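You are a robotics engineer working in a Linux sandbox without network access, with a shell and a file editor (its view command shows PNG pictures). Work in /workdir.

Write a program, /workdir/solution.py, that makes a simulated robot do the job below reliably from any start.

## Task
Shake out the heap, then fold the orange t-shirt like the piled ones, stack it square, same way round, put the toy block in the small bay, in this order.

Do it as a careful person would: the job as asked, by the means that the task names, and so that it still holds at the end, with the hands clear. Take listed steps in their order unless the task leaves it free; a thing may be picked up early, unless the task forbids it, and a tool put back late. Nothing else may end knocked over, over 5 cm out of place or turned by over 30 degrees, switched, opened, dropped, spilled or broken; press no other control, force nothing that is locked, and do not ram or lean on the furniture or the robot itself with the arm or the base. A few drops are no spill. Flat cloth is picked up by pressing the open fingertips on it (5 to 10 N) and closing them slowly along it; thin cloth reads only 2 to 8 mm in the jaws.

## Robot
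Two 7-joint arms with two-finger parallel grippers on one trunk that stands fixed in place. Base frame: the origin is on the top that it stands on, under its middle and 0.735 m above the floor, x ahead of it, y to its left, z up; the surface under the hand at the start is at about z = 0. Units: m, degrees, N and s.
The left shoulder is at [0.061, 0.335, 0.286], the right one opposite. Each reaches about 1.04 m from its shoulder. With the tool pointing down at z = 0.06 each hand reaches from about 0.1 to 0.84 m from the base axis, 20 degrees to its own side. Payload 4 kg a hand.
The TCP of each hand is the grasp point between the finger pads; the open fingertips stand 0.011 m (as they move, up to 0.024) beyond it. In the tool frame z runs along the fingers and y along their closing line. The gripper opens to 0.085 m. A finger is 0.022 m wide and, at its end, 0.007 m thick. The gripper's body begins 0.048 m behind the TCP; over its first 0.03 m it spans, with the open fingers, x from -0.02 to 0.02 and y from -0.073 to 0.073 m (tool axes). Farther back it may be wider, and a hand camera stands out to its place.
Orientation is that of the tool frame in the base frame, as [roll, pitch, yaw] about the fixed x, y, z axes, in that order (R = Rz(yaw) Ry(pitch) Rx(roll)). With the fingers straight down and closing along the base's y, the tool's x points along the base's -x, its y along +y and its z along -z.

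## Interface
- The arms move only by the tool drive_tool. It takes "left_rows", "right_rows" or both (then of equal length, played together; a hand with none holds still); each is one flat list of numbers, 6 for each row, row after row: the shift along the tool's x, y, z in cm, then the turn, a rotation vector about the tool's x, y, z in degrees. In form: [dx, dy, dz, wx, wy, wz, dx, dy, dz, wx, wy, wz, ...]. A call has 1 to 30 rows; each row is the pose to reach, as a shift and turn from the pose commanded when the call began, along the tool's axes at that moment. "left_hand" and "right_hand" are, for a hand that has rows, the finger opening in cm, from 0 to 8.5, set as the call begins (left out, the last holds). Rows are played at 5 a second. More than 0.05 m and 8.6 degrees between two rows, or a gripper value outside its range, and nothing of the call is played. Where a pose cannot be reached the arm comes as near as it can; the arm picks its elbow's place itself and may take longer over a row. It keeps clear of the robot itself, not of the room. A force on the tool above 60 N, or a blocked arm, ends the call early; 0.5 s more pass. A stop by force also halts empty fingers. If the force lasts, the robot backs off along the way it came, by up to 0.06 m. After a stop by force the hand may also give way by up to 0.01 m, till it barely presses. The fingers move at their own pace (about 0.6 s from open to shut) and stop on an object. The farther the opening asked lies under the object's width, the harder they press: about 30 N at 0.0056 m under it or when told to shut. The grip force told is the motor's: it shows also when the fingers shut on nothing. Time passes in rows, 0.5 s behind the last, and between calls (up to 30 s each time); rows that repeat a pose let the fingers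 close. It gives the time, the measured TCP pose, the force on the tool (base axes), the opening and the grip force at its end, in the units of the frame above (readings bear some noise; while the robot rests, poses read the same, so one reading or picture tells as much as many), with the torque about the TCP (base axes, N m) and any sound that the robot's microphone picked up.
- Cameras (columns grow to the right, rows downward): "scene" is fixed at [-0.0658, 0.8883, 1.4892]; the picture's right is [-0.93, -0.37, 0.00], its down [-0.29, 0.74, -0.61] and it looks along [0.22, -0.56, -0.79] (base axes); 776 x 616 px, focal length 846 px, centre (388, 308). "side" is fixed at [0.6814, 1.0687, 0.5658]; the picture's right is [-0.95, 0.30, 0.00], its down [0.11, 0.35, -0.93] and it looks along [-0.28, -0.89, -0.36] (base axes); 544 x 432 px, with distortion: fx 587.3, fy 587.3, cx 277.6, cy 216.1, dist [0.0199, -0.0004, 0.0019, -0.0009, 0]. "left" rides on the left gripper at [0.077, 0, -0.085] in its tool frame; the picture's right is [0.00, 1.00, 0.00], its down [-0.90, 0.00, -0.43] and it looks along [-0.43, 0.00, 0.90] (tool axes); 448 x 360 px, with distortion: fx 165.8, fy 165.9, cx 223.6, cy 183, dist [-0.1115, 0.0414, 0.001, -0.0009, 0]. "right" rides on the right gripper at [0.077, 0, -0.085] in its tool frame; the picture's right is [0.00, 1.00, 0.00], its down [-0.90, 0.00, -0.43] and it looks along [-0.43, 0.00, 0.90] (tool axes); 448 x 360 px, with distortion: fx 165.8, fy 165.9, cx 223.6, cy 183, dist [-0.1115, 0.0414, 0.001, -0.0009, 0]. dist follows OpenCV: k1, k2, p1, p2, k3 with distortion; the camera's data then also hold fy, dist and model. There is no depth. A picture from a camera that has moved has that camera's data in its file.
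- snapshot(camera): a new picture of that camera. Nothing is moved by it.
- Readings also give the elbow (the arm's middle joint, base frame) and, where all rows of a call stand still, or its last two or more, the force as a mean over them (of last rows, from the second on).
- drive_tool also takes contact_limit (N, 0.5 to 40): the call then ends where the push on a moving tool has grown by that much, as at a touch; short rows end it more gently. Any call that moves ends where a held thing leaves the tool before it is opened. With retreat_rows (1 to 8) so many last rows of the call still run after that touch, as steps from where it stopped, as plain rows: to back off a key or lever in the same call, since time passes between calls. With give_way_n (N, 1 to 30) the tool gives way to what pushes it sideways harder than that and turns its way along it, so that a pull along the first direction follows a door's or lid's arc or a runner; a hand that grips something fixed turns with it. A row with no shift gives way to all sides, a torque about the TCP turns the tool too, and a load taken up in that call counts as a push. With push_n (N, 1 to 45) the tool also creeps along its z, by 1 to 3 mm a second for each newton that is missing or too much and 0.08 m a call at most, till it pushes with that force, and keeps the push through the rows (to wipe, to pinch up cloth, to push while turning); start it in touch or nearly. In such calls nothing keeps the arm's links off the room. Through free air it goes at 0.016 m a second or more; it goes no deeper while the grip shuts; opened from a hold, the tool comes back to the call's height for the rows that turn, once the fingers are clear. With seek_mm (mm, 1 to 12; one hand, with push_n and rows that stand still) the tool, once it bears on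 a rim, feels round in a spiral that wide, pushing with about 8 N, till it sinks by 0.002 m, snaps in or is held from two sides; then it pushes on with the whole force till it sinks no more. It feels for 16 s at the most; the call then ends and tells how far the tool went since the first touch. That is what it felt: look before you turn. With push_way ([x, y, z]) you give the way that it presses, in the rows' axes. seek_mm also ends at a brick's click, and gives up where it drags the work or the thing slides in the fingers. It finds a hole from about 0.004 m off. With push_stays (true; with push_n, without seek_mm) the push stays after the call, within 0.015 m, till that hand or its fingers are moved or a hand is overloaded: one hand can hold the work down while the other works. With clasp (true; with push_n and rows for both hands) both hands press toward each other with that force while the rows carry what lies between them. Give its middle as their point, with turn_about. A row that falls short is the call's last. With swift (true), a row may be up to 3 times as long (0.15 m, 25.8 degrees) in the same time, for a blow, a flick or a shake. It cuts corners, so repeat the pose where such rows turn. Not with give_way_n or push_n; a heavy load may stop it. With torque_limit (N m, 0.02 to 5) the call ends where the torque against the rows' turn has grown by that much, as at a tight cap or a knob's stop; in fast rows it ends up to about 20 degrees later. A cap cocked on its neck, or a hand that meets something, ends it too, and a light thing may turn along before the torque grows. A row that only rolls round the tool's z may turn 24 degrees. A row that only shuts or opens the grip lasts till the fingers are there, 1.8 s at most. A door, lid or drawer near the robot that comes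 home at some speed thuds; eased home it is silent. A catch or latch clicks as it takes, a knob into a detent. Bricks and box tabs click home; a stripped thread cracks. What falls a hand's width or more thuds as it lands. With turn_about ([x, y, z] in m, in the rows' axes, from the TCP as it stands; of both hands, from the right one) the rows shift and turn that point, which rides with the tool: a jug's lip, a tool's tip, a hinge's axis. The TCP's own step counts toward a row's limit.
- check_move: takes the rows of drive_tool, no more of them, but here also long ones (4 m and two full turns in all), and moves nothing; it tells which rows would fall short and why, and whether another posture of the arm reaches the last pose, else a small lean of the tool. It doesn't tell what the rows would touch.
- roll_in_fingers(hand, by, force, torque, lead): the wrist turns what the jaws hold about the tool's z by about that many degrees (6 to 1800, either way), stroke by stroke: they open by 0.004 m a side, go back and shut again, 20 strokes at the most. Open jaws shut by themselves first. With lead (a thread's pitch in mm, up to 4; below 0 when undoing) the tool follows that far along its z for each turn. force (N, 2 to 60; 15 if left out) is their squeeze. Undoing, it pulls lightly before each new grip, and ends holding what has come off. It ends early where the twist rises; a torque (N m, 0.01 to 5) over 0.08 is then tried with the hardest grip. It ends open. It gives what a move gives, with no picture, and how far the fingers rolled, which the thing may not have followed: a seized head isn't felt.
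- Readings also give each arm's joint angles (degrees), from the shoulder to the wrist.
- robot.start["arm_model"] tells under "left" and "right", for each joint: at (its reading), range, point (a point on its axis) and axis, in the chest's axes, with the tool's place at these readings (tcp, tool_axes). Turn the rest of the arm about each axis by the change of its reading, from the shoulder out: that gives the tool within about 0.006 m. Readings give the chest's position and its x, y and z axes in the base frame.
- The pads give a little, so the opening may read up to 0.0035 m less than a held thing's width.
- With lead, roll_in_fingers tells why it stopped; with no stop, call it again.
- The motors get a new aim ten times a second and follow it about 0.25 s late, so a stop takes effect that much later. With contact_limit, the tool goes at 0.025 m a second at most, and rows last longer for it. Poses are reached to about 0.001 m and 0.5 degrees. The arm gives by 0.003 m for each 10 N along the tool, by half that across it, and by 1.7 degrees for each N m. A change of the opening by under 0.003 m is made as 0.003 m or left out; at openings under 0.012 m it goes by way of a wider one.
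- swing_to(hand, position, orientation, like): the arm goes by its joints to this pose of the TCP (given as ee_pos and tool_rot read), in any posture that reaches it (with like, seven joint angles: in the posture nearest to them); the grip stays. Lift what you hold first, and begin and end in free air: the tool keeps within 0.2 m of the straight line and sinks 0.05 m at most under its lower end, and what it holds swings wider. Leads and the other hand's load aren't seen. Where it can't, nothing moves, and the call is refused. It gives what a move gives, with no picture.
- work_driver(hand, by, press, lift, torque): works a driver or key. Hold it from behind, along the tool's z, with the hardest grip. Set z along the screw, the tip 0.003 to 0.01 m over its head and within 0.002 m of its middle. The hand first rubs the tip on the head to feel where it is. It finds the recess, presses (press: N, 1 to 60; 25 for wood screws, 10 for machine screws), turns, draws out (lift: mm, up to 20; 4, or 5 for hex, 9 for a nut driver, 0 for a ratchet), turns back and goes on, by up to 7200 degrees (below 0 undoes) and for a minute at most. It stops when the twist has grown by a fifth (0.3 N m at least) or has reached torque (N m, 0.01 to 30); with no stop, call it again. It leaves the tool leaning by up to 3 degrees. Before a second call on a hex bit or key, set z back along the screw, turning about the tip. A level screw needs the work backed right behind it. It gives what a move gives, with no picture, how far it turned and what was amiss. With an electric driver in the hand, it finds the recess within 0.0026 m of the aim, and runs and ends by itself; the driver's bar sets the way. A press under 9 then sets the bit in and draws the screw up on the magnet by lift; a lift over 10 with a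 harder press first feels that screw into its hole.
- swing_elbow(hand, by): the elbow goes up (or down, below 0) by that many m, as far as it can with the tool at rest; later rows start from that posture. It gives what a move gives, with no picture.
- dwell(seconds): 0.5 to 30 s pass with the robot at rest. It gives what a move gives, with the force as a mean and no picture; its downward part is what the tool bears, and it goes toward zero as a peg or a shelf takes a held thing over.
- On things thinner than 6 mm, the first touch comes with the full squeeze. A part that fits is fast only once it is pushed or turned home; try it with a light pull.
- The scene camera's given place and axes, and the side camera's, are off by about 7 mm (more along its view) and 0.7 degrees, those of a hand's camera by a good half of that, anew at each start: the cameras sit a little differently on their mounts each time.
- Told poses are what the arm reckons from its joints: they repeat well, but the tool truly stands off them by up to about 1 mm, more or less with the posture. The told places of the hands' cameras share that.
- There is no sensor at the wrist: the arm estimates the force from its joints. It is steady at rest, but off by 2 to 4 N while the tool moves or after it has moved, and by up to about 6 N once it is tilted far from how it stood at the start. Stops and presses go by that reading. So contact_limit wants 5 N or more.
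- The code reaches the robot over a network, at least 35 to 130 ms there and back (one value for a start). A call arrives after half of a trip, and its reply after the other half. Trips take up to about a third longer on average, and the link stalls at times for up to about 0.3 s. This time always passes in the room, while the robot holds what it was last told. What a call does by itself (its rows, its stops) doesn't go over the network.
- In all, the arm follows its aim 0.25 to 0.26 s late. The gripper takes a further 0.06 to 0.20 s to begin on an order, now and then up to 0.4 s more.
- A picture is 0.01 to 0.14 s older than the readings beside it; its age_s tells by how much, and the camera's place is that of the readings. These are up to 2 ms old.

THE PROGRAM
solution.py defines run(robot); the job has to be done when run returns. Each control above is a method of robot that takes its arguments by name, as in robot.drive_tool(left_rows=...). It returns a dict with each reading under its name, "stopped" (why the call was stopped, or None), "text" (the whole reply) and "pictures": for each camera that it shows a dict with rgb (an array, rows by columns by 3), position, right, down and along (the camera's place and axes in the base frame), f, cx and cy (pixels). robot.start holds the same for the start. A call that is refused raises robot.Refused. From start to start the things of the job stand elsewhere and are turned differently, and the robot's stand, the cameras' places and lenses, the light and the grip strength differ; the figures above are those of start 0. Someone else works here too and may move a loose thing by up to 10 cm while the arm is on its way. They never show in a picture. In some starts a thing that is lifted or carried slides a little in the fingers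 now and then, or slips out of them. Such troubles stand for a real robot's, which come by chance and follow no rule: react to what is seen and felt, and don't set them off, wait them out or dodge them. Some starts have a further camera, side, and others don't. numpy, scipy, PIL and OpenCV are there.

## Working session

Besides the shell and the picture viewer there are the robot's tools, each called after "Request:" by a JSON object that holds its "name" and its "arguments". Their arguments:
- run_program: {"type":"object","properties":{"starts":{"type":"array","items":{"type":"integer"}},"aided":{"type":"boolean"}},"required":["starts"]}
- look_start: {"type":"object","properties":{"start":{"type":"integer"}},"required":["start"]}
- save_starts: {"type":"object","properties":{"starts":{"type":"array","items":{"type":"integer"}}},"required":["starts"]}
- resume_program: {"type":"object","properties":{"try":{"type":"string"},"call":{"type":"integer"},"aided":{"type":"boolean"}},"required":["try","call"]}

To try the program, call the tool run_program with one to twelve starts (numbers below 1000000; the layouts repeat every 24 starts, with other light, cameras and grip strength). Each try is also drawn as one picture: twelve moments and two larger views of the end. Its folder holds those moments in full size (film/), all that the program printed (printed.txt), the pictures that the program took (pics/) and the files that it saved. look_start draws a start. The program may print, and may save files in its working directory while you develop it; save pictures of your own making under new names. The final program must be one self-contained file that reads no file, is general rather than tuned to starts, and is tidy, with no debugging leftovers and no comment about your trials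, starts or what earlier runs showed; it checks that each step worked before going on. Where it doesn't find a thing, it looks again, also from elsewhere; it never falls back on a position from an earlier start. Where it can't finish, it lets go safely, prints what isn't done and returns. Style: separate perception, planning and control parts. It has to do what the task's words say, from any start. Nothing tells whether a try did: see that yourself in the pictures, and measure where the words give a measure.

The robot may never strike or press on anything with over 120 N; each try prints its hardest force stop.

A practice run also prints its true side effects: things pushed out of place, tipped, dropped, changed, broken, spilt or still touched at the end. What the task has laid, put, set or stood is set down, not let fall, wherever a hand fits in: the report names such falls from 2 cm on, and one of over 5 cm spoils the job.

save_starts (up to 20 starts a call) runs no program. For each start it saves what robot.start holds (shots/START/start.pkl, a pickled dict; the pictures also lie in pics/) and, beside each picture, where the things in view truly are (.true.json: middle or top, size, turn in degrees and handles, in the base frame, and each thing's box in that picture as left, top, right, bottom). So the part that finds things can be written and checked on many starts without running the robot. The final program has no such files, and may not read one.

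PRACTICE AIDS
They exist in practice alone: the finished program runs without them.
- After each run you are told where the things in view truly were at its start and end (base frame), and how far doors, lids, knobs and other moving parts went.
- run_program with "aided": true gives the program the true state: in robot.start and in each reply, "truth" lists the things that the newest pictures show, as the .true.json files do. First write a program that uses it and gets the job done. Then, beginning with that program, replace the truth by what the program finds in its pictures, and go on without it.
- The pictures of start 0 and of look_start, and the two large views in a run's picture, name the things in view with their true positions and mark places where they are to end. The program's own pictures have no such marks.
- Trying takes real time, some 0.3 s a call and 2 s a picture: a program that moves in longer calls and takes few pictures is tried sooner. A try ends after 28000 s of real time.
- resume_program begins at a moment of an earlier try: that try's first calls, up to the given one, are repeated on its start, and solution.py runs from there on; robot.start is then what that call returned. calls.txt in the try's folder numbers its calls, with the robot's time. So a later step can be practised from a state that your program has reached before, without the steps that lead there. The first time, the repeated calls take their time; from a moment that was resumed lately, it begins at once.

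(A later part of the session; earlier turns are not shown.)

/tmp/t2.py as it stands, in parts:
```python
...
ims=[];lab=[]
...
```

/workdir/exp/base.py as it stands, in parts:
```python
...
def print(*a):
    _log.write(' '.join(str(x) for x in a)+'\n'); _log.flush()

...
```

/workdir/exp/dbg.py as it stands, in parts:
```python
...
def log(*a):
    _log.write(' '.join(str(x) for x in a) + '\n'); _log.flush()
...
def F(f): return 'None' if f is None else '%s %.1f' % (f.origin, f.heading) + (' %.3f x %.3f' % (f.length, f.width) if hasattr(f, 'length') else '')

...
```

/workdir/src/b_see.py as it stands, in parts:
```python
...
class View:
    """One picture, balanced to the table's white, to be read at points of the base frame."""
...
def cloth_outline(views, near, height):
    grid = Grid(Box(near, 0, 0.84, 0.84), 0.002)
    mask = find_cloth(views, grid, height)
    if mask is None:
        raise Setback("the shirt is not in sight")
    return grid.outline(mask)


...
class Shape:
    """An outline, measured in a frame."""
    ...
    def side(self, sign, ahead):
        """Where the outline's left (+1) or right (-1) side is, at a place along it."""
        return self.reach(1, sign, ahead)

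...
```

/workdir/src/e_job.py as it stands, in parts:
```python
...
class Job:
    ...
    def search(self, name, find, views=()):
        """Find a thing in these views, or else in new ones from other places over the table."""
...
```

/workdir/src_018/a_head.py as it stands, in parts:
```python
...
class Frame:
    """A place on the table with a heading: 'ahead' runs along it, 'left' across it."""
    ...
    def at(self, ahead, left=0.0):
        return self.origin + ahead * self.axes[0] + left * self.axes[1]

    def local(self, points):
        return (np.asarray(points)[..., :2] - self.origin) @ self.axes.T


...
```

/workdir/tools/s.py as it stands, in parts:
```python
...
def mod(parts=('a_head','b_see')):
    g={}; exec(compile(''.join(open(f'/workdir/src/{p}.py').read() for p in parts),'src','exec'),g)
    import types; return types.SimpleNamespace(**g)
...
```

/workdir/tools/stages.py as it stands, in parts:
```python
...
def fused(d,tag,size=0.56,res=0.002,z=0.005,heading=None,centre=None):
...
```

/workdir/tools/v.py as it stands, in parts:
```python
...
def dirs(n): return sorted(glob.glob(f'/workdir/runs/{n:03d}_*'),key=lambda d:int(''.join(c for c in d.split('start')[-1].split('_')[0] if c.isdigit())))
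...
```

```bash
cd /workdir && for s in 2160 2270 2158; do echo "== $s"; grep -E "^half strain" -A3 runs/019_start$s/log.txt | head -4 | cut -c1-330; n=$(grep -n "^half strain" runs/019_start$s/log.txt | head -1 | cut -d: -f1); sed -n "$((n+3)),$((n+30))p" runs/019_start$s/log.txt | grep -v " off " | cut -c1-380; done
```

```text
== 2160
half strain 1.0
     l 89:-1,-9 52:0,-6 16:2,-3 -20:1,-9 -57:0,-24 -57:17,-13 -57:11,-5 -57:11,-5 -57:11,-5* -57:21,-11 -57:5,-33 -57:11,-29 -57:14,-39 -57:12,-40 -57:9,-41 -57:13,-39 -57:9,-42 -57:9,-42 -57:9,-42 -57:9,-42 -57:-5,-39
     r -54:-3,6 -55:-1,5 -55:2,5 -56:4,4 -57:1,12 -57:-13,15 -57:-15,38 -57:-15,38 -57:-15,38* -57:-9,18 -57:0,12 -57:-2,11 -57:1,1 -57:-1,-1 -57:-4,-2 -57:0,0 -57:-4,-3 -57:-4,-3 -57:-4,-3 -57:4,3 -57:4,3
   #68 drive_tool 10 {'left_hand': 3.5, 'right_hand': 3.5} t 151.5 real 4 None
   #68 drive_tool 10 {'left_hand': 3.5, 'right_hand': 3.5} t 151.5 real 4 None
      l [0.2856, 0.0698, 0.2683] [0.8, 1.0, 0.9] w 0.0357 0.1 [  56    4   13  110   -7   61 -106]
      r [0.3906, -0.0843, 0.2675] [-1.3, -0.5, 0.4] w 0.0347 0.1 [ 52  15  25  98 -13  67 -78]
   #69 drive_tool 10 {'left_hand': 3.5, 'right_hand': 3.5} t 154.1 real 3 None
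      l [0.2532, 0.0217, 0.1807] [-3.1, 0.6, 0.2] w 0.0357 0.1 [ 61  14   5 117  -4  44 -57]
      r [0.3226, -0.0954, 0.1808] [0.8, -1.9, -0.5] w 0.0347 0.1 [ 59  13  23 119 -10  45 -86]
   #70 drive_tool 9 {'left_hand': 3.5, 'right_hand': 3.5} t 156.5 real 3 None
      l [0.2243, -0.0139, 0.1045] [-0.8, 1.5, -0.4] w 0.0357 0.1 [ 33  24 -27 133 -11   7   6]
      r [0.2642, -0.1088, 0.1031] [-0.3, -0.9, 0.6] w 0.0347 0.1 [ 48  16  10 138 -30  21 -68]
   #71 swing_to 0 {'hand': 'left', 'position': [0.22419266896315568, -0.013743650371191667, 0.10408448559587494], 'like': [55.19464711431595, 21.59079452713035, 0.0, 133.44227534129038, -59.530732571279735, 14.116896880507335, 53.248441492679945], 'orientation': [166.2139097730127, -16.46281756035777, -49.57842783101432]} t 159.8 real 3 None
      l [0.2239, -0.0134, 0.104] [-2.6, 4.9, -2.5] w 0.0357 0.0 [ 54  21  -1 134 -60  14  54]
      r [0.2644, -0.1085, 0.1035] [-0.1, -0.9, 0.8] w 0.0347 0.1 [ 48  16  10 138 -30  22 -68]
   #72 drive_tool 9 {'left_hand': 3.5, 'right_hand': 3.5} t 162.6 real 17 None
      l [0.2162, -0.0256, 0.0269] [-0.9, 1.1, 6.1] w 0.0357 0.0 [  54   39  -27  126 -109  -28   97]
      r [0.2638, -0.1196, 0.0273] [-3.1, -2.4, 7.6] w 0.0347 0.5 [-19  53 -33 137 -57  15  -5]
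   #73 drive_tool 1 {'left_hand': 0, 'right_hand': 0} t 168.2 real 103 None
      l [0.2179, -0.0253, 0.029] [0.7, 0.4, 9.3] w 0.0068 6.0 [  54   39  -27  125 -110  -28   98]
      r [0.2647, -0.1186, 0.0277] [-1.6, -0.6, 7.8] w 0.0054 17.8 [-20  54 -34 137 -57  15  -4]
   #74 drive_tool 10 {} t 172.6 real 118 None
      l [0.3501, 0.0701, 0.1703] [-3.4, 1.9, -1.6] w 0.0061 4.6 [ -32   32  -73  137 -108   -9  138]
      r [0.3989, -0.0181, 0.1691] [-1.1, -2.0, 0.0] w 0.0041 26.5 [ 50  27  15 100 -15  52 -85]
   #75 swing_elbow 0 {'hand': 'left', 'by': 0.2} t 174.8 real 43 None
== 2270
half strain 22.8
     ? 6:r.near 0.020 | 7:r.near 0.019 r.fixed 0.013 | 8*:r.near 0.019 r.fixed 0.013
     l 89:-16,-3 53:-17,-3 16:-10,-2 -20:-13,-13 -57:-14,-21 -57:-14,-21 -57:11,-5 -57:11,-5 -57:11,-5* -57:-10,-18 -57:0,-24 -57:-3,-26 -57:-5,-27 -57:-7,-28 -57:4,-33 -57:8,-30 -57:4,-33 -57:4,-33 -57:4,-33 -57:4,-33 -57:4,-33
     r -54:-3,6 -54:-1,5 -55:2,5 -56:4,4 -57:0,12 -57:-13,15 -57:-16,37 -57:-16,37 -57:-16,37* -57:-9,18 -57:0,12 -57:-2,11 -57:-4,9 -57:-7,8 -57:-9,6 -57:-5,9 -57:-10,6 -57:-10,6 -57:-10,6 -57:4,3 -57:4,3
     r -54:-3,6 -54:-1,5 -55:2,5 -56:4,4 -57:0,12 -57:-13,15 -57:-16,37 -57:-16,37 -57:-16,37* -57:-9,18 -57:0,12 -57:-2,11 -57:-4,9 -57:-7,8 -57:-9,6 -57:-5,9 -57:-10,6 -57:-10,6 -57:-10,6 -57:4,3 -57:4,3
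   #81 drive_tool 10 {'left_hand': 3.5, 'right_hand': 3.5} t 173.8 real 5 None
      l [0.2532, 0.1241, 0.2685] [-1.4, 0.2, -0.5] w 0.0348 0.0 [ 53   8  22 109 -14  78 -91]
      r [0.3503, -0.0348, 0.268] [-0.4, -2.0, -0.8] w 0.0348 0.1 [ 46  14   6  98  -7  66 -92]
   #82 drive_tool 10 {'left_hand': 3.5, 'right_hand': 3.5} t 176.4 real 4 None
      l [0.2197, 0.0823, 0.1819] [0.2, 0.0, -1.1] w 0.0348 0.1 [ 52  10   9 123 -17  52 -37]
      r [0.2836, -0.0482, 0.1808] [-0.6, 0.0, -1.3] w 0.0348 0.0 [  54   13    4  118   -3   44 -104]
   #83 drive_tool 10 {'left_hand': 3.5, 'right_hand': 3.5} t 179.0 real 5 None
      l [0.1886, 0.0463, 0.0943] [-0.2, 1.4, -0.2] w 0.0348 0.0 [ 27  24 -17 138 -52  23  63]
      r [0.2195, -0.0646, 0.0947] [0.3, -0.7, -1.7] w 0.0348 0.1 [ 45  18  -9 139 -17  14 -94]
   #84 drive_tool 9 {'left_hand': 3.5, 'right_hand': 3.5} t 181.4 real 36 None
      l [0.1783, 0.0386, 0.0269] [-0.2, 0.2, 8.7] w 0.0352 0.6 [ 66  34 -15 139 -94 -18  74]
      r [0.2258, -0.0736, 0.0269] [0.1, 0.7, 4.1] w 0.0348 0.0 [-18  62 -48 141 -15  -4 -55]
   #85 drive_tool 1 {'left_hand': 0, 'right_hand': 0} t 182.5 real 28 None
      l [0.1784, 0.0387, 0.0274] [0.8, 0.9, 9.2] w 0.0037 31.8 [ 66  34 -15 138 -95 -19  75]
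      r [0.2267, -0.073, 0.0283] [1.4, 1.7, 9.0] w 0.0037 31.5 [-18  62 -49 142 -15  -5 -54]
   #86 drive_tool 9 {} t 186.2 real 79 None
      l [0.3106, 0.1296, 0.1705] [0.0, 0.2, -0.1] w 0.0033 32.2 [ -42   54  -96  130 -131  -46  158]
      r [0.3627, 0.0285, 0.1702] [0.6, -0.3, -0.5] w 0.0033 31.8 [ 36  27 -10  99  -6  49 -99]
   #87 swing_elbow 0 {'hand': 'left', 'by': 0.2} t 187.6 real 27 None
      l [0.3115, 0.1294, 0.1704] [0.1, 0.5, 0.2] w 0.0033 32.1 [ -44   44  -88  129 -145  -38  173]
      r [0.3627, 0.0286, 0.1701] [0.7, -0.3, -0.6] w 0.0033 31.9 [ 36  28 -10  99  -6  49 -99]
== 2158
half strain 0.9
     l 88:-2,-9 52:-6,-14 15:-5,-15 -21:-3,-18 -57:-9,-29 -57:-9,-29 -57:11,-5 -57:11,-5 -57:11,-5* -57:-5,-27 -57:5,-33 -57:11,-29 -57:17,-25 -57:15,-26 -57:12,-28 -57:8,-31 -57:3,-33 -57:3,-33 -57:3,-33 -57:3,-33 -57:9,-42
     r -55:-3,6 -55:0,5 -56:2,5 -57:4,4 -57:1,12 -57:-13,15 -57:-15,38 -57:-15,38 -57:-15,38* -57:-9,18 -57:0,12 -57:-2,11 -57:-4,9 -57:-7,8 -57:-9,6 -57:-5,9 -57:-15,14 -57:-15,14 -57:-15,14 -57:-1,11 -57:4,3
   #78 drive_tool 10 {'left_hand': 3.5, 'right_hand': 3.5} t 170.0 real 3 None
   #78 drive_tool 10 {'left_hand': 3.5, 'right_hand': 3.5} t 170.0 real 3 None
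      l [0.297, 0.0738, 0.2687] [0.3, -0.5, -0.7] w 0.0348 0.0 [ 52   5  17 110 -16  62 -92]
      r [0.3954, -0.0824, 0.2679] [-0.2, 0.8, -1.7] w 0.0352 0.0 [ 33  15   1  96  -6  66 -86]
   #79 drive_tool 10 {'left_hand': 3.5, 'right_hand': 3.5} t 172.6 real 3 None
      l [0.2639, 0.0236, 0.1807] [0.4, 0.1, -0.2] w 0.0348 0.1 [ 51  12   9 122 -26  41 -27]
      r [0.3263, -0.0963, 0.1808] [-0.4, 0.7, -0.1] w 0.0352 0.0 [ 38  13  -1 119  -3  44 -94]
   #80 drive_tool 10 {'left_hand': 3.5, 'right_hand': 3.5} t 175.3 real 3 None
      l [0.2322, -0.0226, 0.0951] [1.1, -0.2, -2.1] w 0.0348 0.1 [ 13  35 -41 132 -44   6  56]
      r [0.2597, -0.113, 0.0945] [0.5, -1.0, -1.4] w 0.0352 0.0 [ 26  18 -14 139 -18  15 -79]
   #81 swing_to 0 {'hand': 'left', 'position': [0.23235703765410687, -0.023022255945635686, 0.09487566022490133], 'like': [43.7725523608974, 27.811015624243936, 0.0, 132.86210235983847, -81.38248229125189, 27.22229287263597, 90.83491541728819], 'orientation': [156.05241141460795, -19.440852348768885, -53.703783540021114]} t 177.9 real 3 None
      l [0.2326, -0.0231, 0.0948] [0.8, -0.6, -0.4] w 0.0348 0.1 [ 42  28  -1 133 -81  27  92]
      r [0.2599, -0.1128, 0.0946] [0.2, -1.1, -1.5] w 0.0352 0.1 [ 26  18 -14 139 -18  15 -79]
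   #82 drive_tool 9 {'left_hand': 3.5, 'right_hand': 3.5} t 180.6 real 26 None
      l [0.2236, -0.0327, 0.0269] [-0.2, 1.4, 5.6] w 0.0352 0.7 [  52   40  -28  124 -111  -29  100]
      r [0.2652, -0.1221, 0.0269] [1.0, -2.1, 5.2] w 0.0356 0.4 [-26  58 -43 136 -22   9 -40]
   #83 drive_tool 1 {'left_hand': 0, 'right_hand': 0} t 182.6 real 34 None
      l [0.2249, -0.033, 0.0281] [1.4, 1.4, 6.4] w 0.006 15.2 [  53   40  -28  124 -111  -30   99]
      r [0.2657, -0.1219, 0.028] [1.9, 0.6, 8.9] w 0.0056 14.4 [-27  58 -43 137 -21   9 -40]
   #84 drive_tool 9 {} t 185.3 real 42 None
      l [0.36, 0.0618, 0.1705] [1.0, 0.3, -0.8] w 0.0056 13.7 [ -23   28  -70  133 -119  -16  144]
      r [0.4075, -0.0202, 0.1704] [-1.2, 0.2, 0.2] w 0.0036 22.2 [ 26  28 -13  99  -5  51 -92]
   REFUSED swing_to {'hand': 'left', 'position': [0.3598055241756593, 0.061768136680776485, 0.1708611246338666], 'like': [30.81170905342496, 11.891590098927153, 0.0, 133.6472518746682, -62.4063032832081, 17.30968308930523, 84.77050182831556], 'orientation': [177.29860569576616, -29.989731421039625, -57.14125736612396]} it found no way there; nothing moved
```

```bash
cd /workdir && cat tools/first.py; for r in 017 019; do for d in runs/${r}_start*; do n=${d##*start}; echo -n "$n L$((n%24)) "; grep -E "^= survey" $d/log.txt | sed -E 's/.*laid (\[[^]]*\] [0-9.-]+).*/\1/' | tr '\n' ' '; grep -E "^half strain" -A3 $d/log.txt | grep -E "^half|^     [lr] " | head -3 | sed -E 's/^ +([lr]) .* ([-0-9:,]+\*).*/\1 \2/' | tr '\n' ' '; echo -n " | "; grep -E "^stack strain" -A3 $d/log.txt | grep -E "^stack|^     [lr] " | grep -E "\*|strain" | tr '\n' ' ' | sed -E 's/ +([lr]) [^*]* ([-0-9:,]+\*)[^lrs]*/ \1 \2 /g' | cut -c1-120; echo; done; done | grep -v '^$'
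```

```text
"""python -m tools.first RUN tag: overhead of the pile at a tagged look, with the log's measures"""
from tools.s import *
from tools.stages import fused
import re
S=mod(); ims=[];lab=[]; tag=sys.argv[2]
for d in dirs(int(sys.argv[1])):
    n=d.split('start')[-1]; txt=open(d+'/log.txt').read()
    P=re.findall(r'pile true \[(.*?)\] (\S+)',txt); m=re.findall(r'= is_stacked (\w+) \[(.*?)\] (\S+) (\S+) x (\S+) all (\[.*?\]) widths (\[.*?\]) off (\[.*?\]) (\S+)',txt)
    if not P or not os.path.exists(f'{d}/{tag}_right.pkl'): continue
    F=S.Frame(np.array(P[0][0].split(),float),float(P[0][1])); res=0.0011
    if m: m=m[0]; print(n,m[0],m[3],m[4],m[5],m[7],m[8])
    o=fused(d,tag,(0.34,0.28),res,0.06,F.heading,F.at(-0.01)); H,W=o.shape[:2]; G=S.Frame(F.at(-0.01),F.heading)
    q=G.local(S.Box(F.origin,F.heading,.217,.178).corners()); cv2.polylines(o,[np.c_[W/2-q[:,1]/res,H/2-q[:,0]/res].astype(np.int32)],True,(0,255,255),1,cv2.LINE_AA)
    ims.append(o); lab.append(n)
cv2.imwrite('out/a.png',mont(ims,6,1.0,lab))
1447 L7 [0.483 0.27 ] 54.0 half strain 1.7 l -40:5,5* r -40:-26,31*  | stack strain 9.8 stack strain 0.9 l -36:7,10* r -43:1,2 -41:3,4 -39:-3,12 -37:-10,20 -36:-25,33 -36:-25,33 -36:-25,33 -3
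1465 L1 [0.66  0.185] 18.0 half strain 13.1 l 108:7,2* r -71:3,12*  | stack strain 0.0 stack strain 3.9 l -71:18,-15* r -86:2,1 -82:5,1 -79:7,2 -75:9,3 -71:11,4 -71:11,4 -71:8,13 -71:8,13 -7
1490 L2 [0.622 0.165] 30.0 half strain 1.0 l -64:6,3* r -64:-11,39*  | stack strain 0.3 stack strain 0.4 l -62:20,-12* r -85:2,1 -80:4,2 -76:5,3 -71:7,4 -66:9,5 -62:11,6 -62:11,6 -62:6,14 -62
1516 L4 [0.636 0.361] 42.0 half strain 3.7 l -49:5,5* r -49:-21,35*  | stack strain 0.0 stack strain 1.9 l 134:16,1* r -82:2,2 -73:3,3 -64:5,5 -54:7,7 -45:9,8 -45:9,8 -45:9,8 -45:9,8 -45:9,8*
1542 L6 [0.685 0.084] 12.0 half strain 6.2 l 102:9,-8* r -77:7,1*  | stack strain 0.0 stack strain 0.6 l -75:17,-16* r -86:2,1 -84:5,1 -81:7,2 -78:9,2 -75:12,3 -75:12,3 -75:12,3 -75:12,3 -7
1568 L8 [0.632 0.225] 24.0 half strain 6.2 l -67:3,12* r -67:-9,40*  | stack strain 0.0 stack strain 0.4 l -66:11,5* r -85:-7,1 -81:-3,1 -77:0,2 -73:1,13 -69:1,23 -66:-1,32 -66:-1,32 -66:-1,3
1607 L23 [0.576 0.441] 42.0  | 
1618 L10 [0.581 0.386] 48.0 half strain 0.9 l -42:5,5* r -42:-25,32*  | stack strain 0.0 stack strain 0.5 l -42:8,9* r -82:2,2 -72:3,4 -62:0,14 -52:-6,23 -42:-22,36 -42:-22,36 -42:-22,36 -42:-
1645 L13 [ 0.622 -0.165] -30.0 half strain 0.4 l 60:1,-12* r 60:16,14*  | stack strain 0.0 stack strain 0.3 l 59:10,-6* r -95:2,-1 -101:4,-2 -107:6,-4 -114:12,4 -120:7,8 -120:7,8 -120:20,11 -120
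1671 L15 [ 0.642 -0.045] -30.0 half strain 0.3 l 54:0,-12* r 54:17,12*  | stack strain 0.0 stack strain 0.4 l 54:10,-7* r -60:2,-1 -31:4,-3 -3:6,6 25:12,8 54:27,18 54:27,18 54:27,18 54:27,18 54:
1697 L17 [0.622 0.07 ] 30.0 half strain 20.2 l -63:6,3* r -63:-16,48*  | stack strain 0.0 stack strain 0.0 l -61:25,-21* r -84:-7,1 -80:-3,2 -75:0,3 -71:4,4 -66:7,5 -61:11,6 -61:11,6 -61:11,6 -
1724 L20 [0.622 0.145] 30.0 half strain 1.8 l -60:11,-5* r -60:-14,38*  | stack strain 0.0 stack strain 0.1 l -57:21,-10* r -83:2,1 -78:3,2 -73:5,3 -67:7,4 -62:8,5 -57:10,6 -57:10,6 -57:5,15 -57
2023 L7 [0.501 0.231] 48.0 half strain 0.2 l -43:-2,12* r -43:-24,33*  | stack strain 0.9 stack strain 0.4 l -44:8,9* r -44:2,2 -44:3,3 -44:-2,12 -44:-7,21 -44:-13,30 -44:-13,30 -44:-13,30 -44:
2063 L23 [0.576 0.436] 42.0 half strain 26.0 l 127:-7,20* r -52:-13,28*  | stack strain 0.0 stack strain 5.8 l 139:8,9* r -80:2,2 -70:3,4 -60:5,6 -50:6,7 -40:8,9 -40:8,9 -40:8,9 -40:8,9 -40:8,9* 
2074 L10 [0.616 0.386] 42.0 half strain 1.2 l -42:5,5* r -42:-25,32*  | stack strain 0.0 stack strain 4.9 l 140:15,3* r -80:2,2 -70:3,4 -60:5,6 -50:6,7 -39:8,9 -39:8,9 -39:8,9 -39:8,9 -39:8,9*
2096 L8 [0.57  0.183] 36.0 half strain 0.7 l -49:12,-3* r -49:-14,27*  | stack strain 0.1 stack strain 0.3 l -46:9,8* r -81:-6,2 -72:-3,3 -63:-3,14 -55:-6,23 -46:-19,37 -46:-19,37 -46:-19,37 -4
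2131 L19 [0.57  0.163] 36.0 half strain 17.4 l -55:11,-4* r -55:-17,37*  | stack strain 0.1 stack strain 1.9 l -52:9,7* r -82:-6,1 -74:-2,3 -67:-2,14 -59:-5,23 -52:-15,39 -52:-15,39 -52:-15,39 -5
2158 L22 [0.622 0.15 ] 30.0 half strain 0.9 l -57:11,-5* r -57:-15,38*  | stack strain 0.0 stack strain 0.0 l -48:9,8* r -81:2,2 -73:4,3 -64:1,14 -56:-4,23 -48:-11,30 -48:-11,30 -48:-11,30 -48:-
2160 L0 [0.59  0.163] 36.0 half strain 1.0 l -57:11,-5* r -57:-15,38*  | stack strain 0.0 stack strain 1.3 l -55:16,-1* r -82:2,1 -75:4,3 -68:6,4 -62:8,5 -55:10,7 -55:10,7 -55:10,7 -55:10,7 -55
2187 L3 [0.616 0.361] 42.0 half strain 1.5 l -52:6,4* r -52:-19,36*  | stack strain 0.1 stack strain 0.8 l -41:8,9* r -79:2,2 -70:3,4 -60:5,5 -50:0,15 -41:-7,22 -41:-7,22 -41:-7,22 -41:-7,22 
2213 L5 [0.59  0.243] 36.0 half strain 1.6 l -54:6,4* r -54:-17,37*  | stack strain 0.0 stack strain 1.8 l -53:10,7* r -82:2,1 -75:4,3 -67:6,4 -60:3,14 -53:-2,23 -53:-2,23 -53:-2,23 -53:-2,23
2244 L12 [ 0.602 -0.065] -30.0 half strain 1.0 l 59:-14,-38* r 59:11,5*  | stack strain 0.1 stack strain 0.1 l 67:7,-14* r -58:2,-1 -27:4,-2 4:7,-3 35:17,2 67:24,1 67:15,5 67:15,5 67:15,5 67:15,5
2270 L14 [0.57  0.233] 36.0 half strain 22.8 l -57:11,-5* r -57:-16,37*  | stack strain 0.0 stack strain 6.1 l 127:10,7* r -82:-6,1 -74:-2,3 -67:2,4 -60:6,6 -52:10,7 -52:10,7 -52:3,15 -52:3,15 -5
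2297 L17 [0.57  0.088] 36.0 half strain 3.2 l -53:6,4* r -53:-18,36*  | stack strain 0.0 stack strain 0.1 l -52:16,-1* r -82:-7,1 -76:-3,2 -70:0,4 -64:3,5 -58:6,6 -52:10,7 -52:3,15 -52:-3,23 -
```

```bash
cd /workdir && diff <(sed -n 1,140p src_017/c_plan.py) <(sed -n 1,145p src/c_plan.py); cat tools/stages.py
```

```text
8,10c8,10
< HAND_BALLS = np.array([(0, 0, -0.03, 0.018), (0, 0, -0.105, 0.05), (0, 0, -0.165, 0.045), (0, 0, -0.225, 0.045),
<                        (0, 0, -0.28, 0.047), (0.085, 0, -0.122, 0.028), (0.06, 0, -0.185, 0.04),
<                        (0, 0, -WRIST_TO_TIP, 0.058)])
---
> HAND_BALLS = np.array([(0, 0, -0.01, 0.022), (0, 0, -0.048, 0.028), (0, 0.043, -0.085, 0.022), (0, -0.043, -0.085, 0.022),
>                        (0, 0, -0.105, 0.05), (0, 0, -0.165, 0.045), (0, 0, -0.225, 0.045), (0, 0, -0.28, 0.047),
>                        (0.085, 0, -0.122, 0.028), (0.06, 0, -0.185, 0.04), (0, 0, -WRIST_TO_TIP, 0.058)])
15c15
<                        + [(0.061, y, z, 0.05) for y in (0.335, -0.335) for z in (0.05, 0.13, 0.21, 0.29)])
---
>                        + [(0.061, y, z, 0.065) for y in (0.335, -0.335) for z in (0.03, 0.11, 0.2, 0.29)])
94a95,97
>     def forget(self, *names):
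>         self.things = {name: balls for name, balls in self.things.items() if name not in names}
> 
113c116,117
<         hinge = hinge * np.sign((hinge * across).sum(-1))[..., None] + 0.1 * across
---
>         forward = (hinge * across).sum(-1)
>         hinge = hinge * np.sign(forward)[..., None] + 0.1 * across
119c123
<                   + penalty((0.05 - overhead) / 15))
---
>                   + penalty((0.05 - overhead) / 15) + penalty((15 - bend) / 1000) + penalty(-forward / 17))
126c130
<         strain += penalty((0.015 + RADII - height)[..., 1:].max(-1))
---
>         strain += penalty((0.015 + RADII - height)[..., 2:].max(-1))
140a145
>     chain = [total.argmin()]
"""python -m tools.stages RUN tags [starts]: overhead views of the shirt at the tagged looks."""
from tools.s import *
S=mod()
def fused(d,tag,size=0.56,res=0.002,z=0.005,heading=None,centre=None):
    P=[pk(f) for f in sorted(glob.glob(f'{d}/{tag}_left.pkl')+glob.glob(f'{d}/{tag}_right.pkl'))]
    if not P: return None
    V=[S.View(p,0.03) for p in P]
    if centre is None:
        m=S.find_cloth(V,S.TABLE_GRID,z); centre=S.TABLE_GRID.points[m].mean(0) if m is not None else np.mean([p['position'][:2] for p in P],0)
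    if heading is None: heading=S.heading_of(P[0]['position']-P[1]['position'])-90 if len(P)>1 else 0
    size=np.broadcast_to(size,2)
    g=S.Grid(S.Box(centre,heading,*size),res); X=np.dstack([g.points,np.full(g.points.shape[:2],z)]); out=np.zeros(X.shape); best=np.full(X.shape[:2],9.)
    for v in V:
        u,w=v.project(X); im=cv2.remap(v.camera['rgb'].astype(np.float32),u,w,cv2.INTER_CUBIC)*np.median(v.image/(v.camera['rgb']+4.),axis=(0,1))
        dist=np.linalg.norm(X-v.position,axis=2)+(cv2.remap(v.clear,u,w,cv2.INTER_LINEAR)<0.99)-0.15*(v is V[-1]); k=dist<best; out[k]=im[k]; best=np.minimum(best,dist)
    return np.ascontiguousarray(np.clip(out*235,0,255).astype(np.uint8)[::-1,::-1,::-1])
if __name__=='__main__':
    run=int(sys.argv[1]); tags=sys.argv[2].split(','); res=float(sys.argv[3]); cols=int(sys.argv[4]); only=sys.argv[5:]
    ims=[];lab=[]
    for t in tags:
        for d in dirs(run):
            n=d.split('start')[-1]
            if only and n not in only: continue
            small=t[:2] in ('s4','s5','he')
            o=fused(d,t,0.34 if small else 0.54,res*(0.34/0.54 if small else 1),z=0.06 if t[:2]=='s5' else 0.015 if t[:2]=='s4' else 0.005)
            if o is not None: ims.append(o); lab.append(n+' '+t)
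    cv2.imwrite('out/a.png',mont(ims,cols,1.0,lab))
```

```bash
cd /workdir && cat > tools/joints.py <<'EOF'
"""python -m tools.joints tag RUN..: joints at the pinch and after it, for the first motion with this tag that pinches"""
from tools.s import *
import re
tag=sys.argv[1]
for run in sys.argv[2:]:
  for d in dirs(int(run)):
    L=open(d+'/log.txt').read().split('\n'); n=d.split('start')[-1]
    idx=[i for i,l in enumerate(L) if re.match(r'\w+ strain',l)]+[len(L)]
    for a,b in zip(idx,idx[1:]):
        seg=L[a:b]
        if not seg[0].startswith(tag+' ') or not any('*' in l for l in seg[:4]): continue
        J={h:[np.array(re.findall(r'\[([^\]]*)\]',l)[-1].split(),int) for l in seg if l.startswith('      %s ['%h)] for h in 'lr'}
        P={h:[re.findall(r'\[([^\]]*)\]',l)[0] for l in seg if l.startswith('      %s ['%h)] for h in 'lr'}
        calls=[l for l in seg if re.match(r'   #\d+ (drive|swing)',l)]; k=[i for i,l in enumerate(calls) if "_hand': 0" in l]
        if not k: continue
        k=k[0]; row=[n,seg[0].split()[-1]]
        for h in 'lr':
            A=np.array(J[h]); hd=re.search(r'(\S+)\*',[l for l in seg[:5] if l.startswith('     %s '%h) and '*' in l][0])[1]
            row+=['|',h,hd,np.array(P[h][k].split(','),float)[:2].round(2),A[k],'j6min',A[:,5].min(),'j7',A[:,6].min(),A[:,6].max()]
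        print(*row,'B' if any('BALK' in l for l in seg) else '', 'sw%d'%sum('swing' in l for l in calls)); break
EOF
python -m tools.joints half 16 17 19 | sed -E 's/ +/ /g'
```

```text
1447 1.7 | l -40:5,5 [ 0.14 -0.02] [ 90 37 11 120 -2 28 -38] j6min 5 j7 -98 4 | r -40:-26,31 [ 0.22 -0.1 ] [ -6 51 -28 133 -44 23 -13] j6min 23 j7 -91 -13 sw1
1465 13.1 | l 108:7,2 [0.22 0.12] [ 74 32 17 143 -22 5 -147] j6min 5 j7 -147 -95 | r -71:3,12 [0.25 0.01] [ 53 35 -5 130 -11 4 -117] j6min 4 j7 -129 -102 sw0
1490 1.0 | l -64:6,3 [0.24 0.02] [ 56 36 -12 124 36 25 -35] j6min 24 j7 -93 72 | r -64:-11,39 [ 0.28 -0.09] [ -8 50 -22 138 -88 24 17] j6min 23 j7 -91 17 sw1
1516 3.7 | l -49:5,5 [0.27 0.13] [ 46 32 -6 136 41 16 -42] j6min 15 j7 -96 54 | r -49:-21,35 [0.35 0.02] [ 18 51 -9 110 -57 42 -22] j6min 39 j7 -79 -22 sw0
1542 6.2 | l 102:9,-8 [0.24 0.06] [ 63 32 5 142 -8 -6 -153] j6min -6 j7 -154 -142 | r -77:7,1 [ 0.26 -0.06] [ 65 33 9 133 2 8 -137] j6min 7 j7 -140 -132 sw0
1568 6.2 | l -67:3,12 [0.19 0.13] [ 60 33 -8 136 30 24 -28] j6min 24 j7 -82 72 | r -67:-9,40 [0.24 0. ] [-14 83 -73 140 -56 -38 -29] j6min -70 j7 -106 64 sw1
1618 0.9 | l -42:5,5 [0.24 0.13] [ 74 33 22 140 -23 12 10] j6min 12 j7 -87 90 | r -42:-25,32 [0.31 0.04] [ 5 57 -35 109 -24 29 -49] j6min 29 j7 -91 -49 sw1
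1645 0.4 | l 60:1,-12 [0.29 0.11] [ 21 34 -17 138 4 0 -98] j6min 0 j7 -105 -89 | r 60:16,14 [0.23 0.01] [ 35 51 -54 137 -74 -52 67] j6min -99 j7 -99 176 sw6
1671 0.3 | l 54:0,-12 [0.34 0.24] [ -2 33 -9 137 -40 11 -21] j6min 11 j7 -88 -21 | r 54:17,12 [0.25 0.16] [ 76 43 -1 108 52 19 -70] j6min 12 j7 -114 64 sw2
1697 20.2 | l -63:6,3 [ 0.2 -0.09] [ 75 42 -2 106 15 35 -26] j6min 35 j7 -108 47 | r -63:-16,48 [ 0.25 -0.21] [-28 55 -7 136 -54 39 16] j6min 39 j7 -78 16 sw0
1724 1.8 | l -60:11,-5 [ 0.2 -0.02] [ 82 35 8 128 27 11 -42] j6min 9 j7 -103 110 | r -60:-14,38 [ 0.26 -0.13] [-24 54 -35 140 -62 12 1] j6min 12 j7 -100 1 sw2
2023 0.2 | l -43:-2,12 [ 0.12 -0.03] [ 78 41 -3 108 2 43 -39] j6min 12 j7 -109 -1 | r -43:-24,33 [ 0.22 -0.14] [ 22 48 22 139 -70 54 26] j6min 47 j7 -98 26 sw2
2063 26.0 | l 127:-7,20 [0.2 0.21] [ 68 37 22 138 -8 27 -168] j6min 27 j7 -168 -85 | r -52:-13,28 [0.26 0.12] [ 23 51 -37 115 -7 8 -91] j6min 8 j7 -117 -91 sw0
2074 1.2 | l -42:5,5 [0.26 0.1 ] [ 53 33 -3 132 28 18 -40] j6min 18 j7 -95 66 | r -42:-25,32 [0.35 0.02] [ 17 52 -10 105 -48 45 -26] j6min 39 j7 -81 -26 sw0
2096 0.7 | l -49:12,-3 [ 0.18 -0.03] [110 42 42 126 -47 21 16] j6min 21 j7 -94 132 | r -49:-14,27 [ 0.25 -0.14] [ -9 44 -28 139 -54 14 -8] j6min 14 j7 -88 -8 sw1
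2131 17.4 | l -55:11,-4 [ 0.17 -0.04] [ 89 36 9 125 22 14 -47] j6min 14 j7 -109 58 | r -55:-17,37 [ 0.23 -0.14] [ -8 48 -11 143 -76 30 23] j6min 30 j7 -76 23 sw1
2158 0.9 | l -57:11,-5 [ 0.22 -0.03] [ 53 40 -28 124 -111 -30 99] j6min -92 j7 -92 176 | r -57:-15,38 [ 0.27 -0.12] [-27 58 -43 137 -21 9 -40] j6min 9 j7 -95 -40 B sw1
2160 1.0 | l -57:11,-5 [ 0.22 -0.03] [ 54 39 -27 125 -110 -28 98] j6min -82 j7 -106 176 | r -57:-15,38 [ 0.26 -0.12] [-20 54 -34 137 -57 15 -4] j6min 15 j7 -93 -4 B sw4
2187 1.5 | l -52:6,4 [0.25 0.13] [ 70 33 20 139 -20 10 20] j6min 10 j7 -81 95 | r -52:-19,36 [0.3 0.03] [ -1 58 -42 119 -27 14 -51] j6min 14 j7 -96 -51 sw0
2213 1.6 | l -54:6,4 [0.2 0.04] [ 68 34 -3 129 26 21 -41] j6min 20 j7 -106 64 | r -54:-17,37 [ 0.26 -0.07] [ -1 49 -20 134 -73 26 5] j6min 26 j7 -89 5 sw0
2244 1.0 | l 59:-14,-38 [0.26 0.22] [-14 46 5 137 -58 42 18] j6min 40 j7 -89 18 | r 59:11,5 [0.19 0.14] [ 74 43 -12 106 39 30 -56] j6min 16 j7 -113 83 sw2
2270 22.8 | l -57:11,-5 [0.18 0.04] [ 66 34 -15 138 -95 -19 75] j6min -115 j7 -91 176 | r -57:-16,37 [ 0.23 -0.07] [-18 62 -49 142 -15 -5 -54] j6min -5 j7 -104 -54 B sw4
2297 3.2 | l -53:6,4 [ 0.17 -0.11] [ 86 44 10 102 -1 38 -25] j6min 6 j7 -104 80 | r -53:-18,36 [ 0.23 -0.22] [ -7 47 11 141 -60 44 26] j6min 44 j7 -95 26 sw1
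```

```bash
cd /workdir && cat > tools/chain.py <<'EOF'
"""python -m tools.chain RUN starts..: last spread look, each side fold, packet, pile"""
from tools.s import *
from tools.stages import fused
import re
S=mod(); ims=[];lab=[]; res=0.0021
for d in dirs(int(sys.argv[1])):
    n=d.split('start')[-1]
    if sys.argv[2:] and n not in sys.argv[2:]: continue
    txt=open(d+'/log.txt').read(); m=re.findall(r'= is_spread True \[(.*?)\] (\S+)',txt)[-1]; F=S.Frame(np.array(m[0].split(),float),float(m[1]))
    T=lambda p:sorted({os.path.basename(f).split('_')[0] for f in glob.glob(f'{d}/{p}*_right.pkl')})
    row=[]
    for t,w in [(t,.54) for t in T('s1')[-2:]]+[(T('s3')[0],.42),(T('s3')[-1],.26),(T('s4')[-1],.26)]:
        o=fused(d,t,(0.5,w),res,0.006,F.heading+180,F.at(-0.205)); W=o.shape[1]; o[::6,W//2]=(255,255,0); row.append(o)
    P=re.findall(r'pile true \[(.*?)\] (\S+)',txt)[-1] if 'pile true' in txt else re.findall(r' pile \[(.*?)\] (\S+)',txt)[-1]
    row.append(fused(d,T('s5')[0],(0.5,.26),res,0.06,float(P[1]),np.array(P[0].split(),float)))
    o=np.hstack(row); cv2.putText(o,n,(4,16),0,0.6,(0,255,255),2); ims.append(o)
W=max(o.shape[1] for o in ims); cv2.imwrite('out/a.png',np.vstack([np.pad(o,((0,0),(0,W-o.shape[1]),(0,0))) for o in ims]))
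EOF
python -m tools.chain 19 2023 2063 2074 2096 2131 2158; grep -h -E "= is_spread True|= is_narrow" runs/019_start{2023,2063,2074,2096,2131,2158}/log.txt | cut -c1-220 | sed -E 's/ +/ /g; s/cpu.*//'
```

```text
= is_spread True [0.437 0.209] 45.7 w 0.315 len 0.400 twist -1 True True [-0.33 0.248 -0.318 -0.226] sh [-0.385 0.121 -0.398 -0.099] neck 0.005 
= is_narrow False [-0.321 0.25 ] [-0.313 -0.228] neck 0.005 hem 0.142 -0.159 
= is_narrow False [-0.304 0.24 ] [-0.312 -0.228] neck 0.005 hem 0.145 -0.158 
= is_narrow False [-0.295 0.077] [-0.309 -0.238] neck -0.029 hem 0.097 -0.147 
= is_narrow True [-0.304 0.089] [-0.316 -0.089] neck -0.014 hem 0.090 -0.080 
= is_spread True [0.53 0.402] 42.8 w 0.318 len 0.393 twist 2 True True [-0.305 0.238 -0.318 -0.226] sh [-0.384 0.116 -0.39 -0.104] neck 0.008 
= is_narrow False [-0.297 0.24 ] [-0.314 -0.229] neck 0.009 hem 0.150 -0.160 
= is_narrow False [-0.293 0.117] [-0.308 -0.226] neck 0.005 hem 0.095 -0.146 
= is_narrow True [-0.275 0.127] [-0.26 -0.056] neck 0.019 hem 0.088 -0.069 
= is_spread True [0.553 0.368] 47.1 w 0.322 len 0.399 twist 2 True True [-0.307 0.246 -0.322 -0.236] sh [-0.379 0.115 -0.398 -0.105] neck 0.009 
= is_narrow False [-0.303 0.247] [-0.314 -0.238] neck 0.008 hem 0.153 -0.161 
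= is_narrow False [-0.283 0.061] [-0.307 -0.244] neck -0.031 hem 0.075 -0.155 
= is_narrow True [-0.303 0.065] [-0.305 -0.098] neck -0.027 hem 0.070 -0.087 
= is_spread True [0.518 0.179] 39.9 w 0.318 len 0.398 twist -0 True True [-0.319 0.231 -0.318 -0.226] sh [-0.385 0.111 -0.396 -0.109] neck 0.005 
= is_narrow False [-0.311 0.232] [-0.307 -0.229] neck 0.003 hem 0.152 -0.159 
= is_narrow False [-0.317 0.067] [-0.305 -0.233] neck -0.019 hem 0.090 -0.154 
= is_narrow True [-0.306 0.072] [-0.296 -0.086] neck -0.016 hem 0.084 -0.085 
= is_spread True [0.509 0.128] 38.7 w 0.316 len 0.392 twist 1 True True [-0.304 0.235 -0.315 -0.219] sh [-0.382 0.118 -0.397 -0.102] neck 0.012 
= is_narrow False [-0.3 0.237] [-0.303 -0.222] neck 0.013 hem 0.154 -0.160 
= is_narrow False [-0.297 0.096] [-0.299 -0.219] neck 0.018 hem 0.082 -0.139 
= is_narrow True [-0.278 0.116] [-0.254 -0.058] neck 0.010 hem 0.084 -0.068 
= is_spread True [0.566 0.149] 35.5 w 0.323 len 0.402 twist 2 True True [-0.309 0.246 -0.327 -0.234] sh [-0.378 0.116 -0.4 -0.104] neck 0.002 
= is_narrow False [-0.303 0.247] [-0.32 -0.235] neck 0.001 hem 0.152 -0.155 
= is_narrow False [-0.282 0.09 ] [-0.322 -0.233] neck 0.002 hem 0.088 -0.152 
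= is_narrow True [-0.291 0.105] [-0.268 -0.071] neck -0.004 hem 0.076 -0.084 
```

View /workdir/out/a.png

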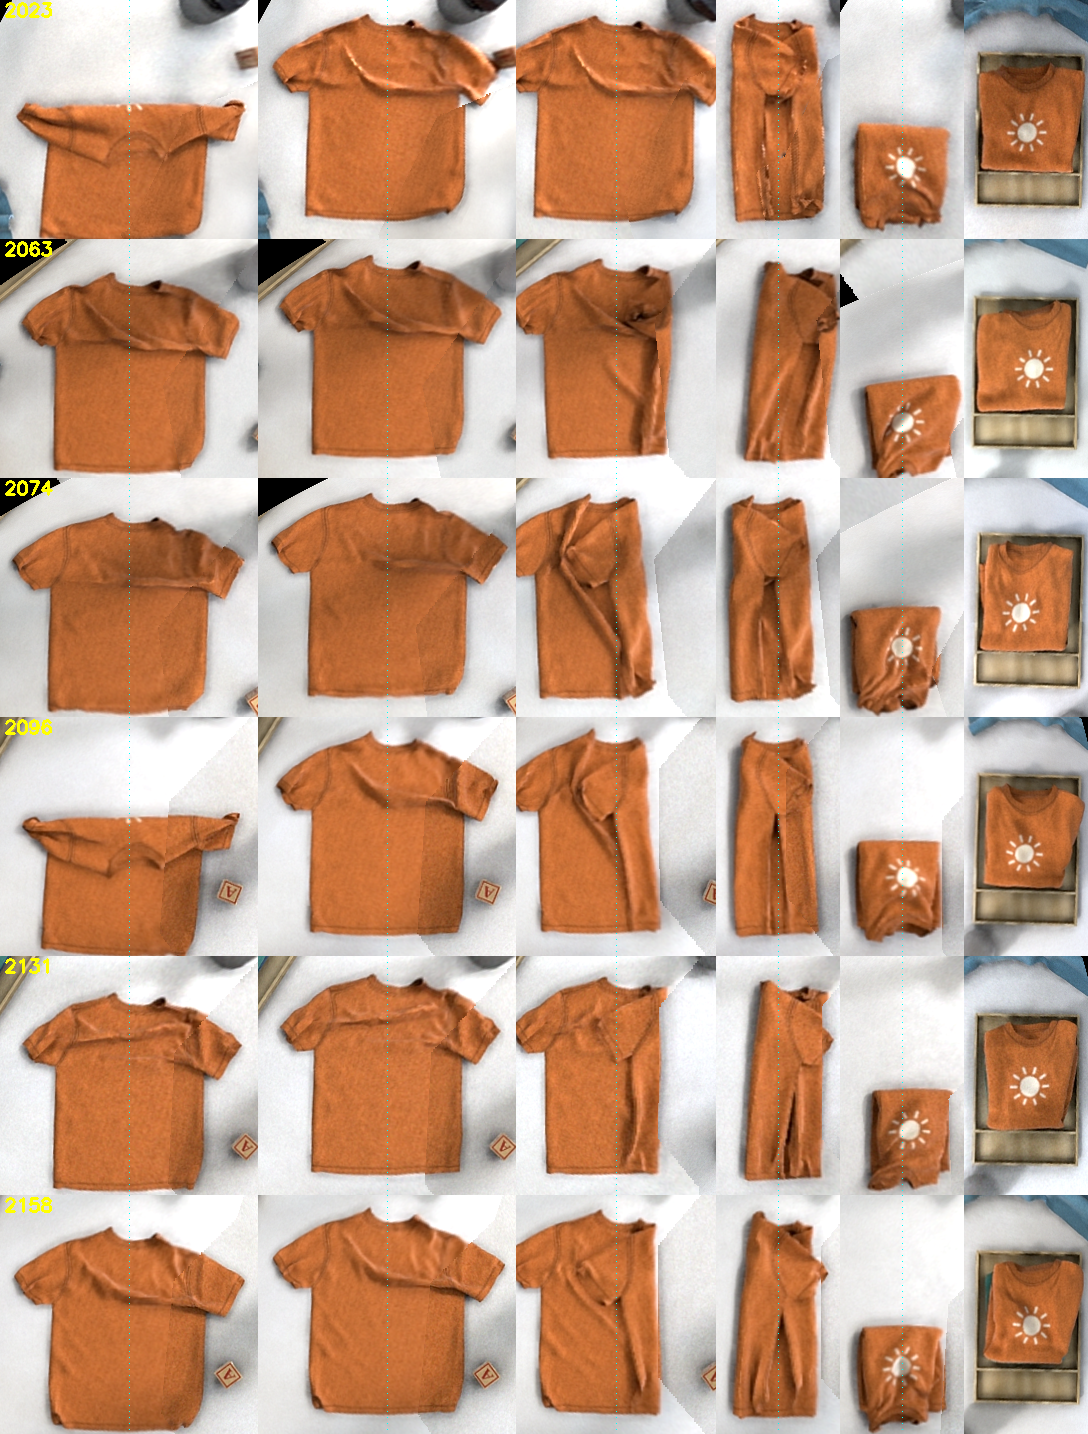

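```bash
cd /workdir && cat tools/s.py; cat > tools/crease.py <<'EOF'
"""python -m tools.crease RUN..: where the creases came to lie, against the mirror of the hands' own paths"""
from tools.s import *
import re
S=mod()
def outline(d,tag,cal,near):
    V=[S.View(pk(f'{d}/{tag}_{h}.pkl'),0.02,cal[h]) for h in S.HANDS]; return S.cloth_outline(V,near,0.006)
for run in sys.argv[1:]:
  for d in dirs(int(run)):
    txt=open(d+'/log.txt').read(); L=txt.split('\n'); n=d.split('start')[-1]
    m=re.findall(r'= is_spread True \[(.*?)\] (\S+)',txt)
    if not m or 'SETBACK fold_side' in txt: continue
    F=S.Frame(np.array(m[-1][0].split(),float),float(m[-1][1])); c=re.search(r'cal \[(.*?)\] \[(.*?)\]',txt)
    cal=dict(zip(S.HANDS,[np.array(x.split(),float)/1000 for x in c.groups()] if c else [np.zeros(3)]*2))
    idx=[i for i,l in enumerate(L) if re.match(r'\w+ strain',l)]+[len(L)]; segs=[L[a:b] for a,b in zip(idx,idx[1:]) if L[a].startswith('side ')]
    tags=sorted({os.path.basename(f).split('_')[0] for f in glob.glob(d+'/s3*_right.pkl')})
    if len(segs)!=2 or len(tags)<2: continue
    row=[n]
    for sign,seg,tag in zip((1,-1),segs,tags[-2:]):
        calls=[(l,seg[i+1],seg[i+2]) for i,l in enumerate(seg) if re.match(r'   #\d+ drive',l)]
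        k=[i for i,c in enumerate(calls) if "_hand': 0" in c[0]][-1]; r=[i for i,c in enumerate(calls) if "_hand': 2.0" in c[0]][0]
        pos=lambda l:F.local(np.array(re.findall(r'\[([^\]]*)\]',l)[0].split(','),float)); w=lambda l:float(re.search(r' w (\S+)',l)[1])
        H=sorted([(pos(calls[k][j]),pos(calls[r-1][j]),w(calls[k][j]),w(calls[r-1][j])) for j in (1,2)],key=lambda t:t[0][0])
        sh=S.Shape(outline(d,tag,cal,F.at(-0.2)),F); row+=['|']
        for (a,b,w0,w1),st in zip(H,(-0.31,-0.05)):
            row+=['%3d %+3d w%2d'%(sign*500*(a[1]+b[1]),1000*sign*(sh.side(sign,st)-(a[1]+b[1])/2),w1*1e4)]
        row+=['mid %3d'%(1000*sign*sh.side(sign,-0.2))]
    print(*row)
EOF
python -m tools.crease 14 17 19
```

```text
from tools.v import *
import json,time
def mod(parts=('a_head','b_see')):
    g={}; exec(compile(''.join(open(f'/workdir/src/{p}.py').read() for p in parts),'src','exec'),g)
    import types; return types.SimpleNamespace(**g)
def truth(i):
    T={}
    for f in glob.glob(f'/workdir/shots/{i}/pics/*.true.json'):
        for t in json.load(open(f))['things']: T[t['name']]=t
    return T
def start(i): return pk(f'/workdir/shots/{i}/start.pkl')
911 |  86 -19 w28  89 -16 w32 mid  74 |  73  -3 w23  64  -7 w20 mid  69
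922 |  97 -18 w26  80  +0 w23 mid  83 |  70 -16 w23  75  -6 w23 mid  62
991 |  87 -14 w31  80  -2 w20 mid  83 |  61  -5 w28  55 -14 w25 mid  59
1009 |  94 -13 w33  72 -16 w36 mid  75 |  54  -6 w36  64 -15 w23 mid  50
1077 |  86 -19 w28  76  -9 w28 mid  72 |  81 -13 w23  68 -13 w28 mid  66
1106 |  83  -4 w20  89  -4 w23 mid  82 |  69  -8 w28  66 -15 w28 mid  60
1142 |  90 -11 w23  76 -11 w33 mid  75 |  70 -13 w21  72 -17 w23 mid  59
1465 |  86 -22 w23  86  +0 w20 mid  74 |  86 -22 w27  78  -3 w23 mid  75
1490 |  87  -4 w23  85  -3 w28 mid  81 |  68  -1 w28  77  -1 w23 mid  75
1516 | 106 -10 w23  88  -4 w26 mid  94 |  63  -6 w26  78  -2 w23 mid  66
1542 |  86 -26 w19  86  -4 w33 mid  69 |  91 -15 w19  81  -1 w22 mid  86
1568 |  97  +1 w23  86  +7 w23 mid 100 |  64  -9 w32  77  -2 w23 mid  66
1618 |  97  -4 w23  89  -3 w23 mid  92 |  59  -9 w23  78 -15 w23 mid  61
1645 |  84  -7 w25  88  +2 w25 mid  84 |  75 -12 w25  75  -2 w21 mid  70
1671 | 109 -11 w27  90  +7 w23 mid 101 |  45  -9 w27  74  -8 w23 mid  52
1697 |  87  -3 w27  86  +0 w23 mid  84 |  68 -13 w27  81  +0 w23 mid  70
1724 |  84  -3 w23  89  -7 w23 mid  81 |  73  -4 w23  83  -7 w28 mid  75
2074 |  91 -41 w20  93 -22 w23 mid  59 |  94  -6 w23  90  +5 w23 mid  97
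2096 |  86 -23 w28  90  -1 w23 mid  69 |  82  -7 w23  87  +0 w20 mid  87
2131 |  96  -4 w20  90  -7 w23 mid  94 |  48  -3 w23  68  -1 w23 mid  58
2158 |  84  -7 w23  92  -3 w23 mid  90 |  64  -2 w23  88  -3 w16 mid  73
2160 |  90  -5 w23  93  +6 w23 mid  98 |  72 -16 w27  81  +0 w23 mid  79
2187 |  98 -11 w23  92  +0 w23 mid  97 |  75 -21 w19  82  +1 w23 mid  76
2213 | 102 -26 w20  91  +1 w23 mid  85 |  90  -9 w20  86  +8 w23 mid  92
2244 | 104 -17 w27  93  -8 w23 mid  99 |  63 -13 w23  78  -4 w23 mid  71
2270 |  97  -8 w19  88  +4 w22 mid  99 |  67 -12 w30  80  -1 w30 mid  72
```

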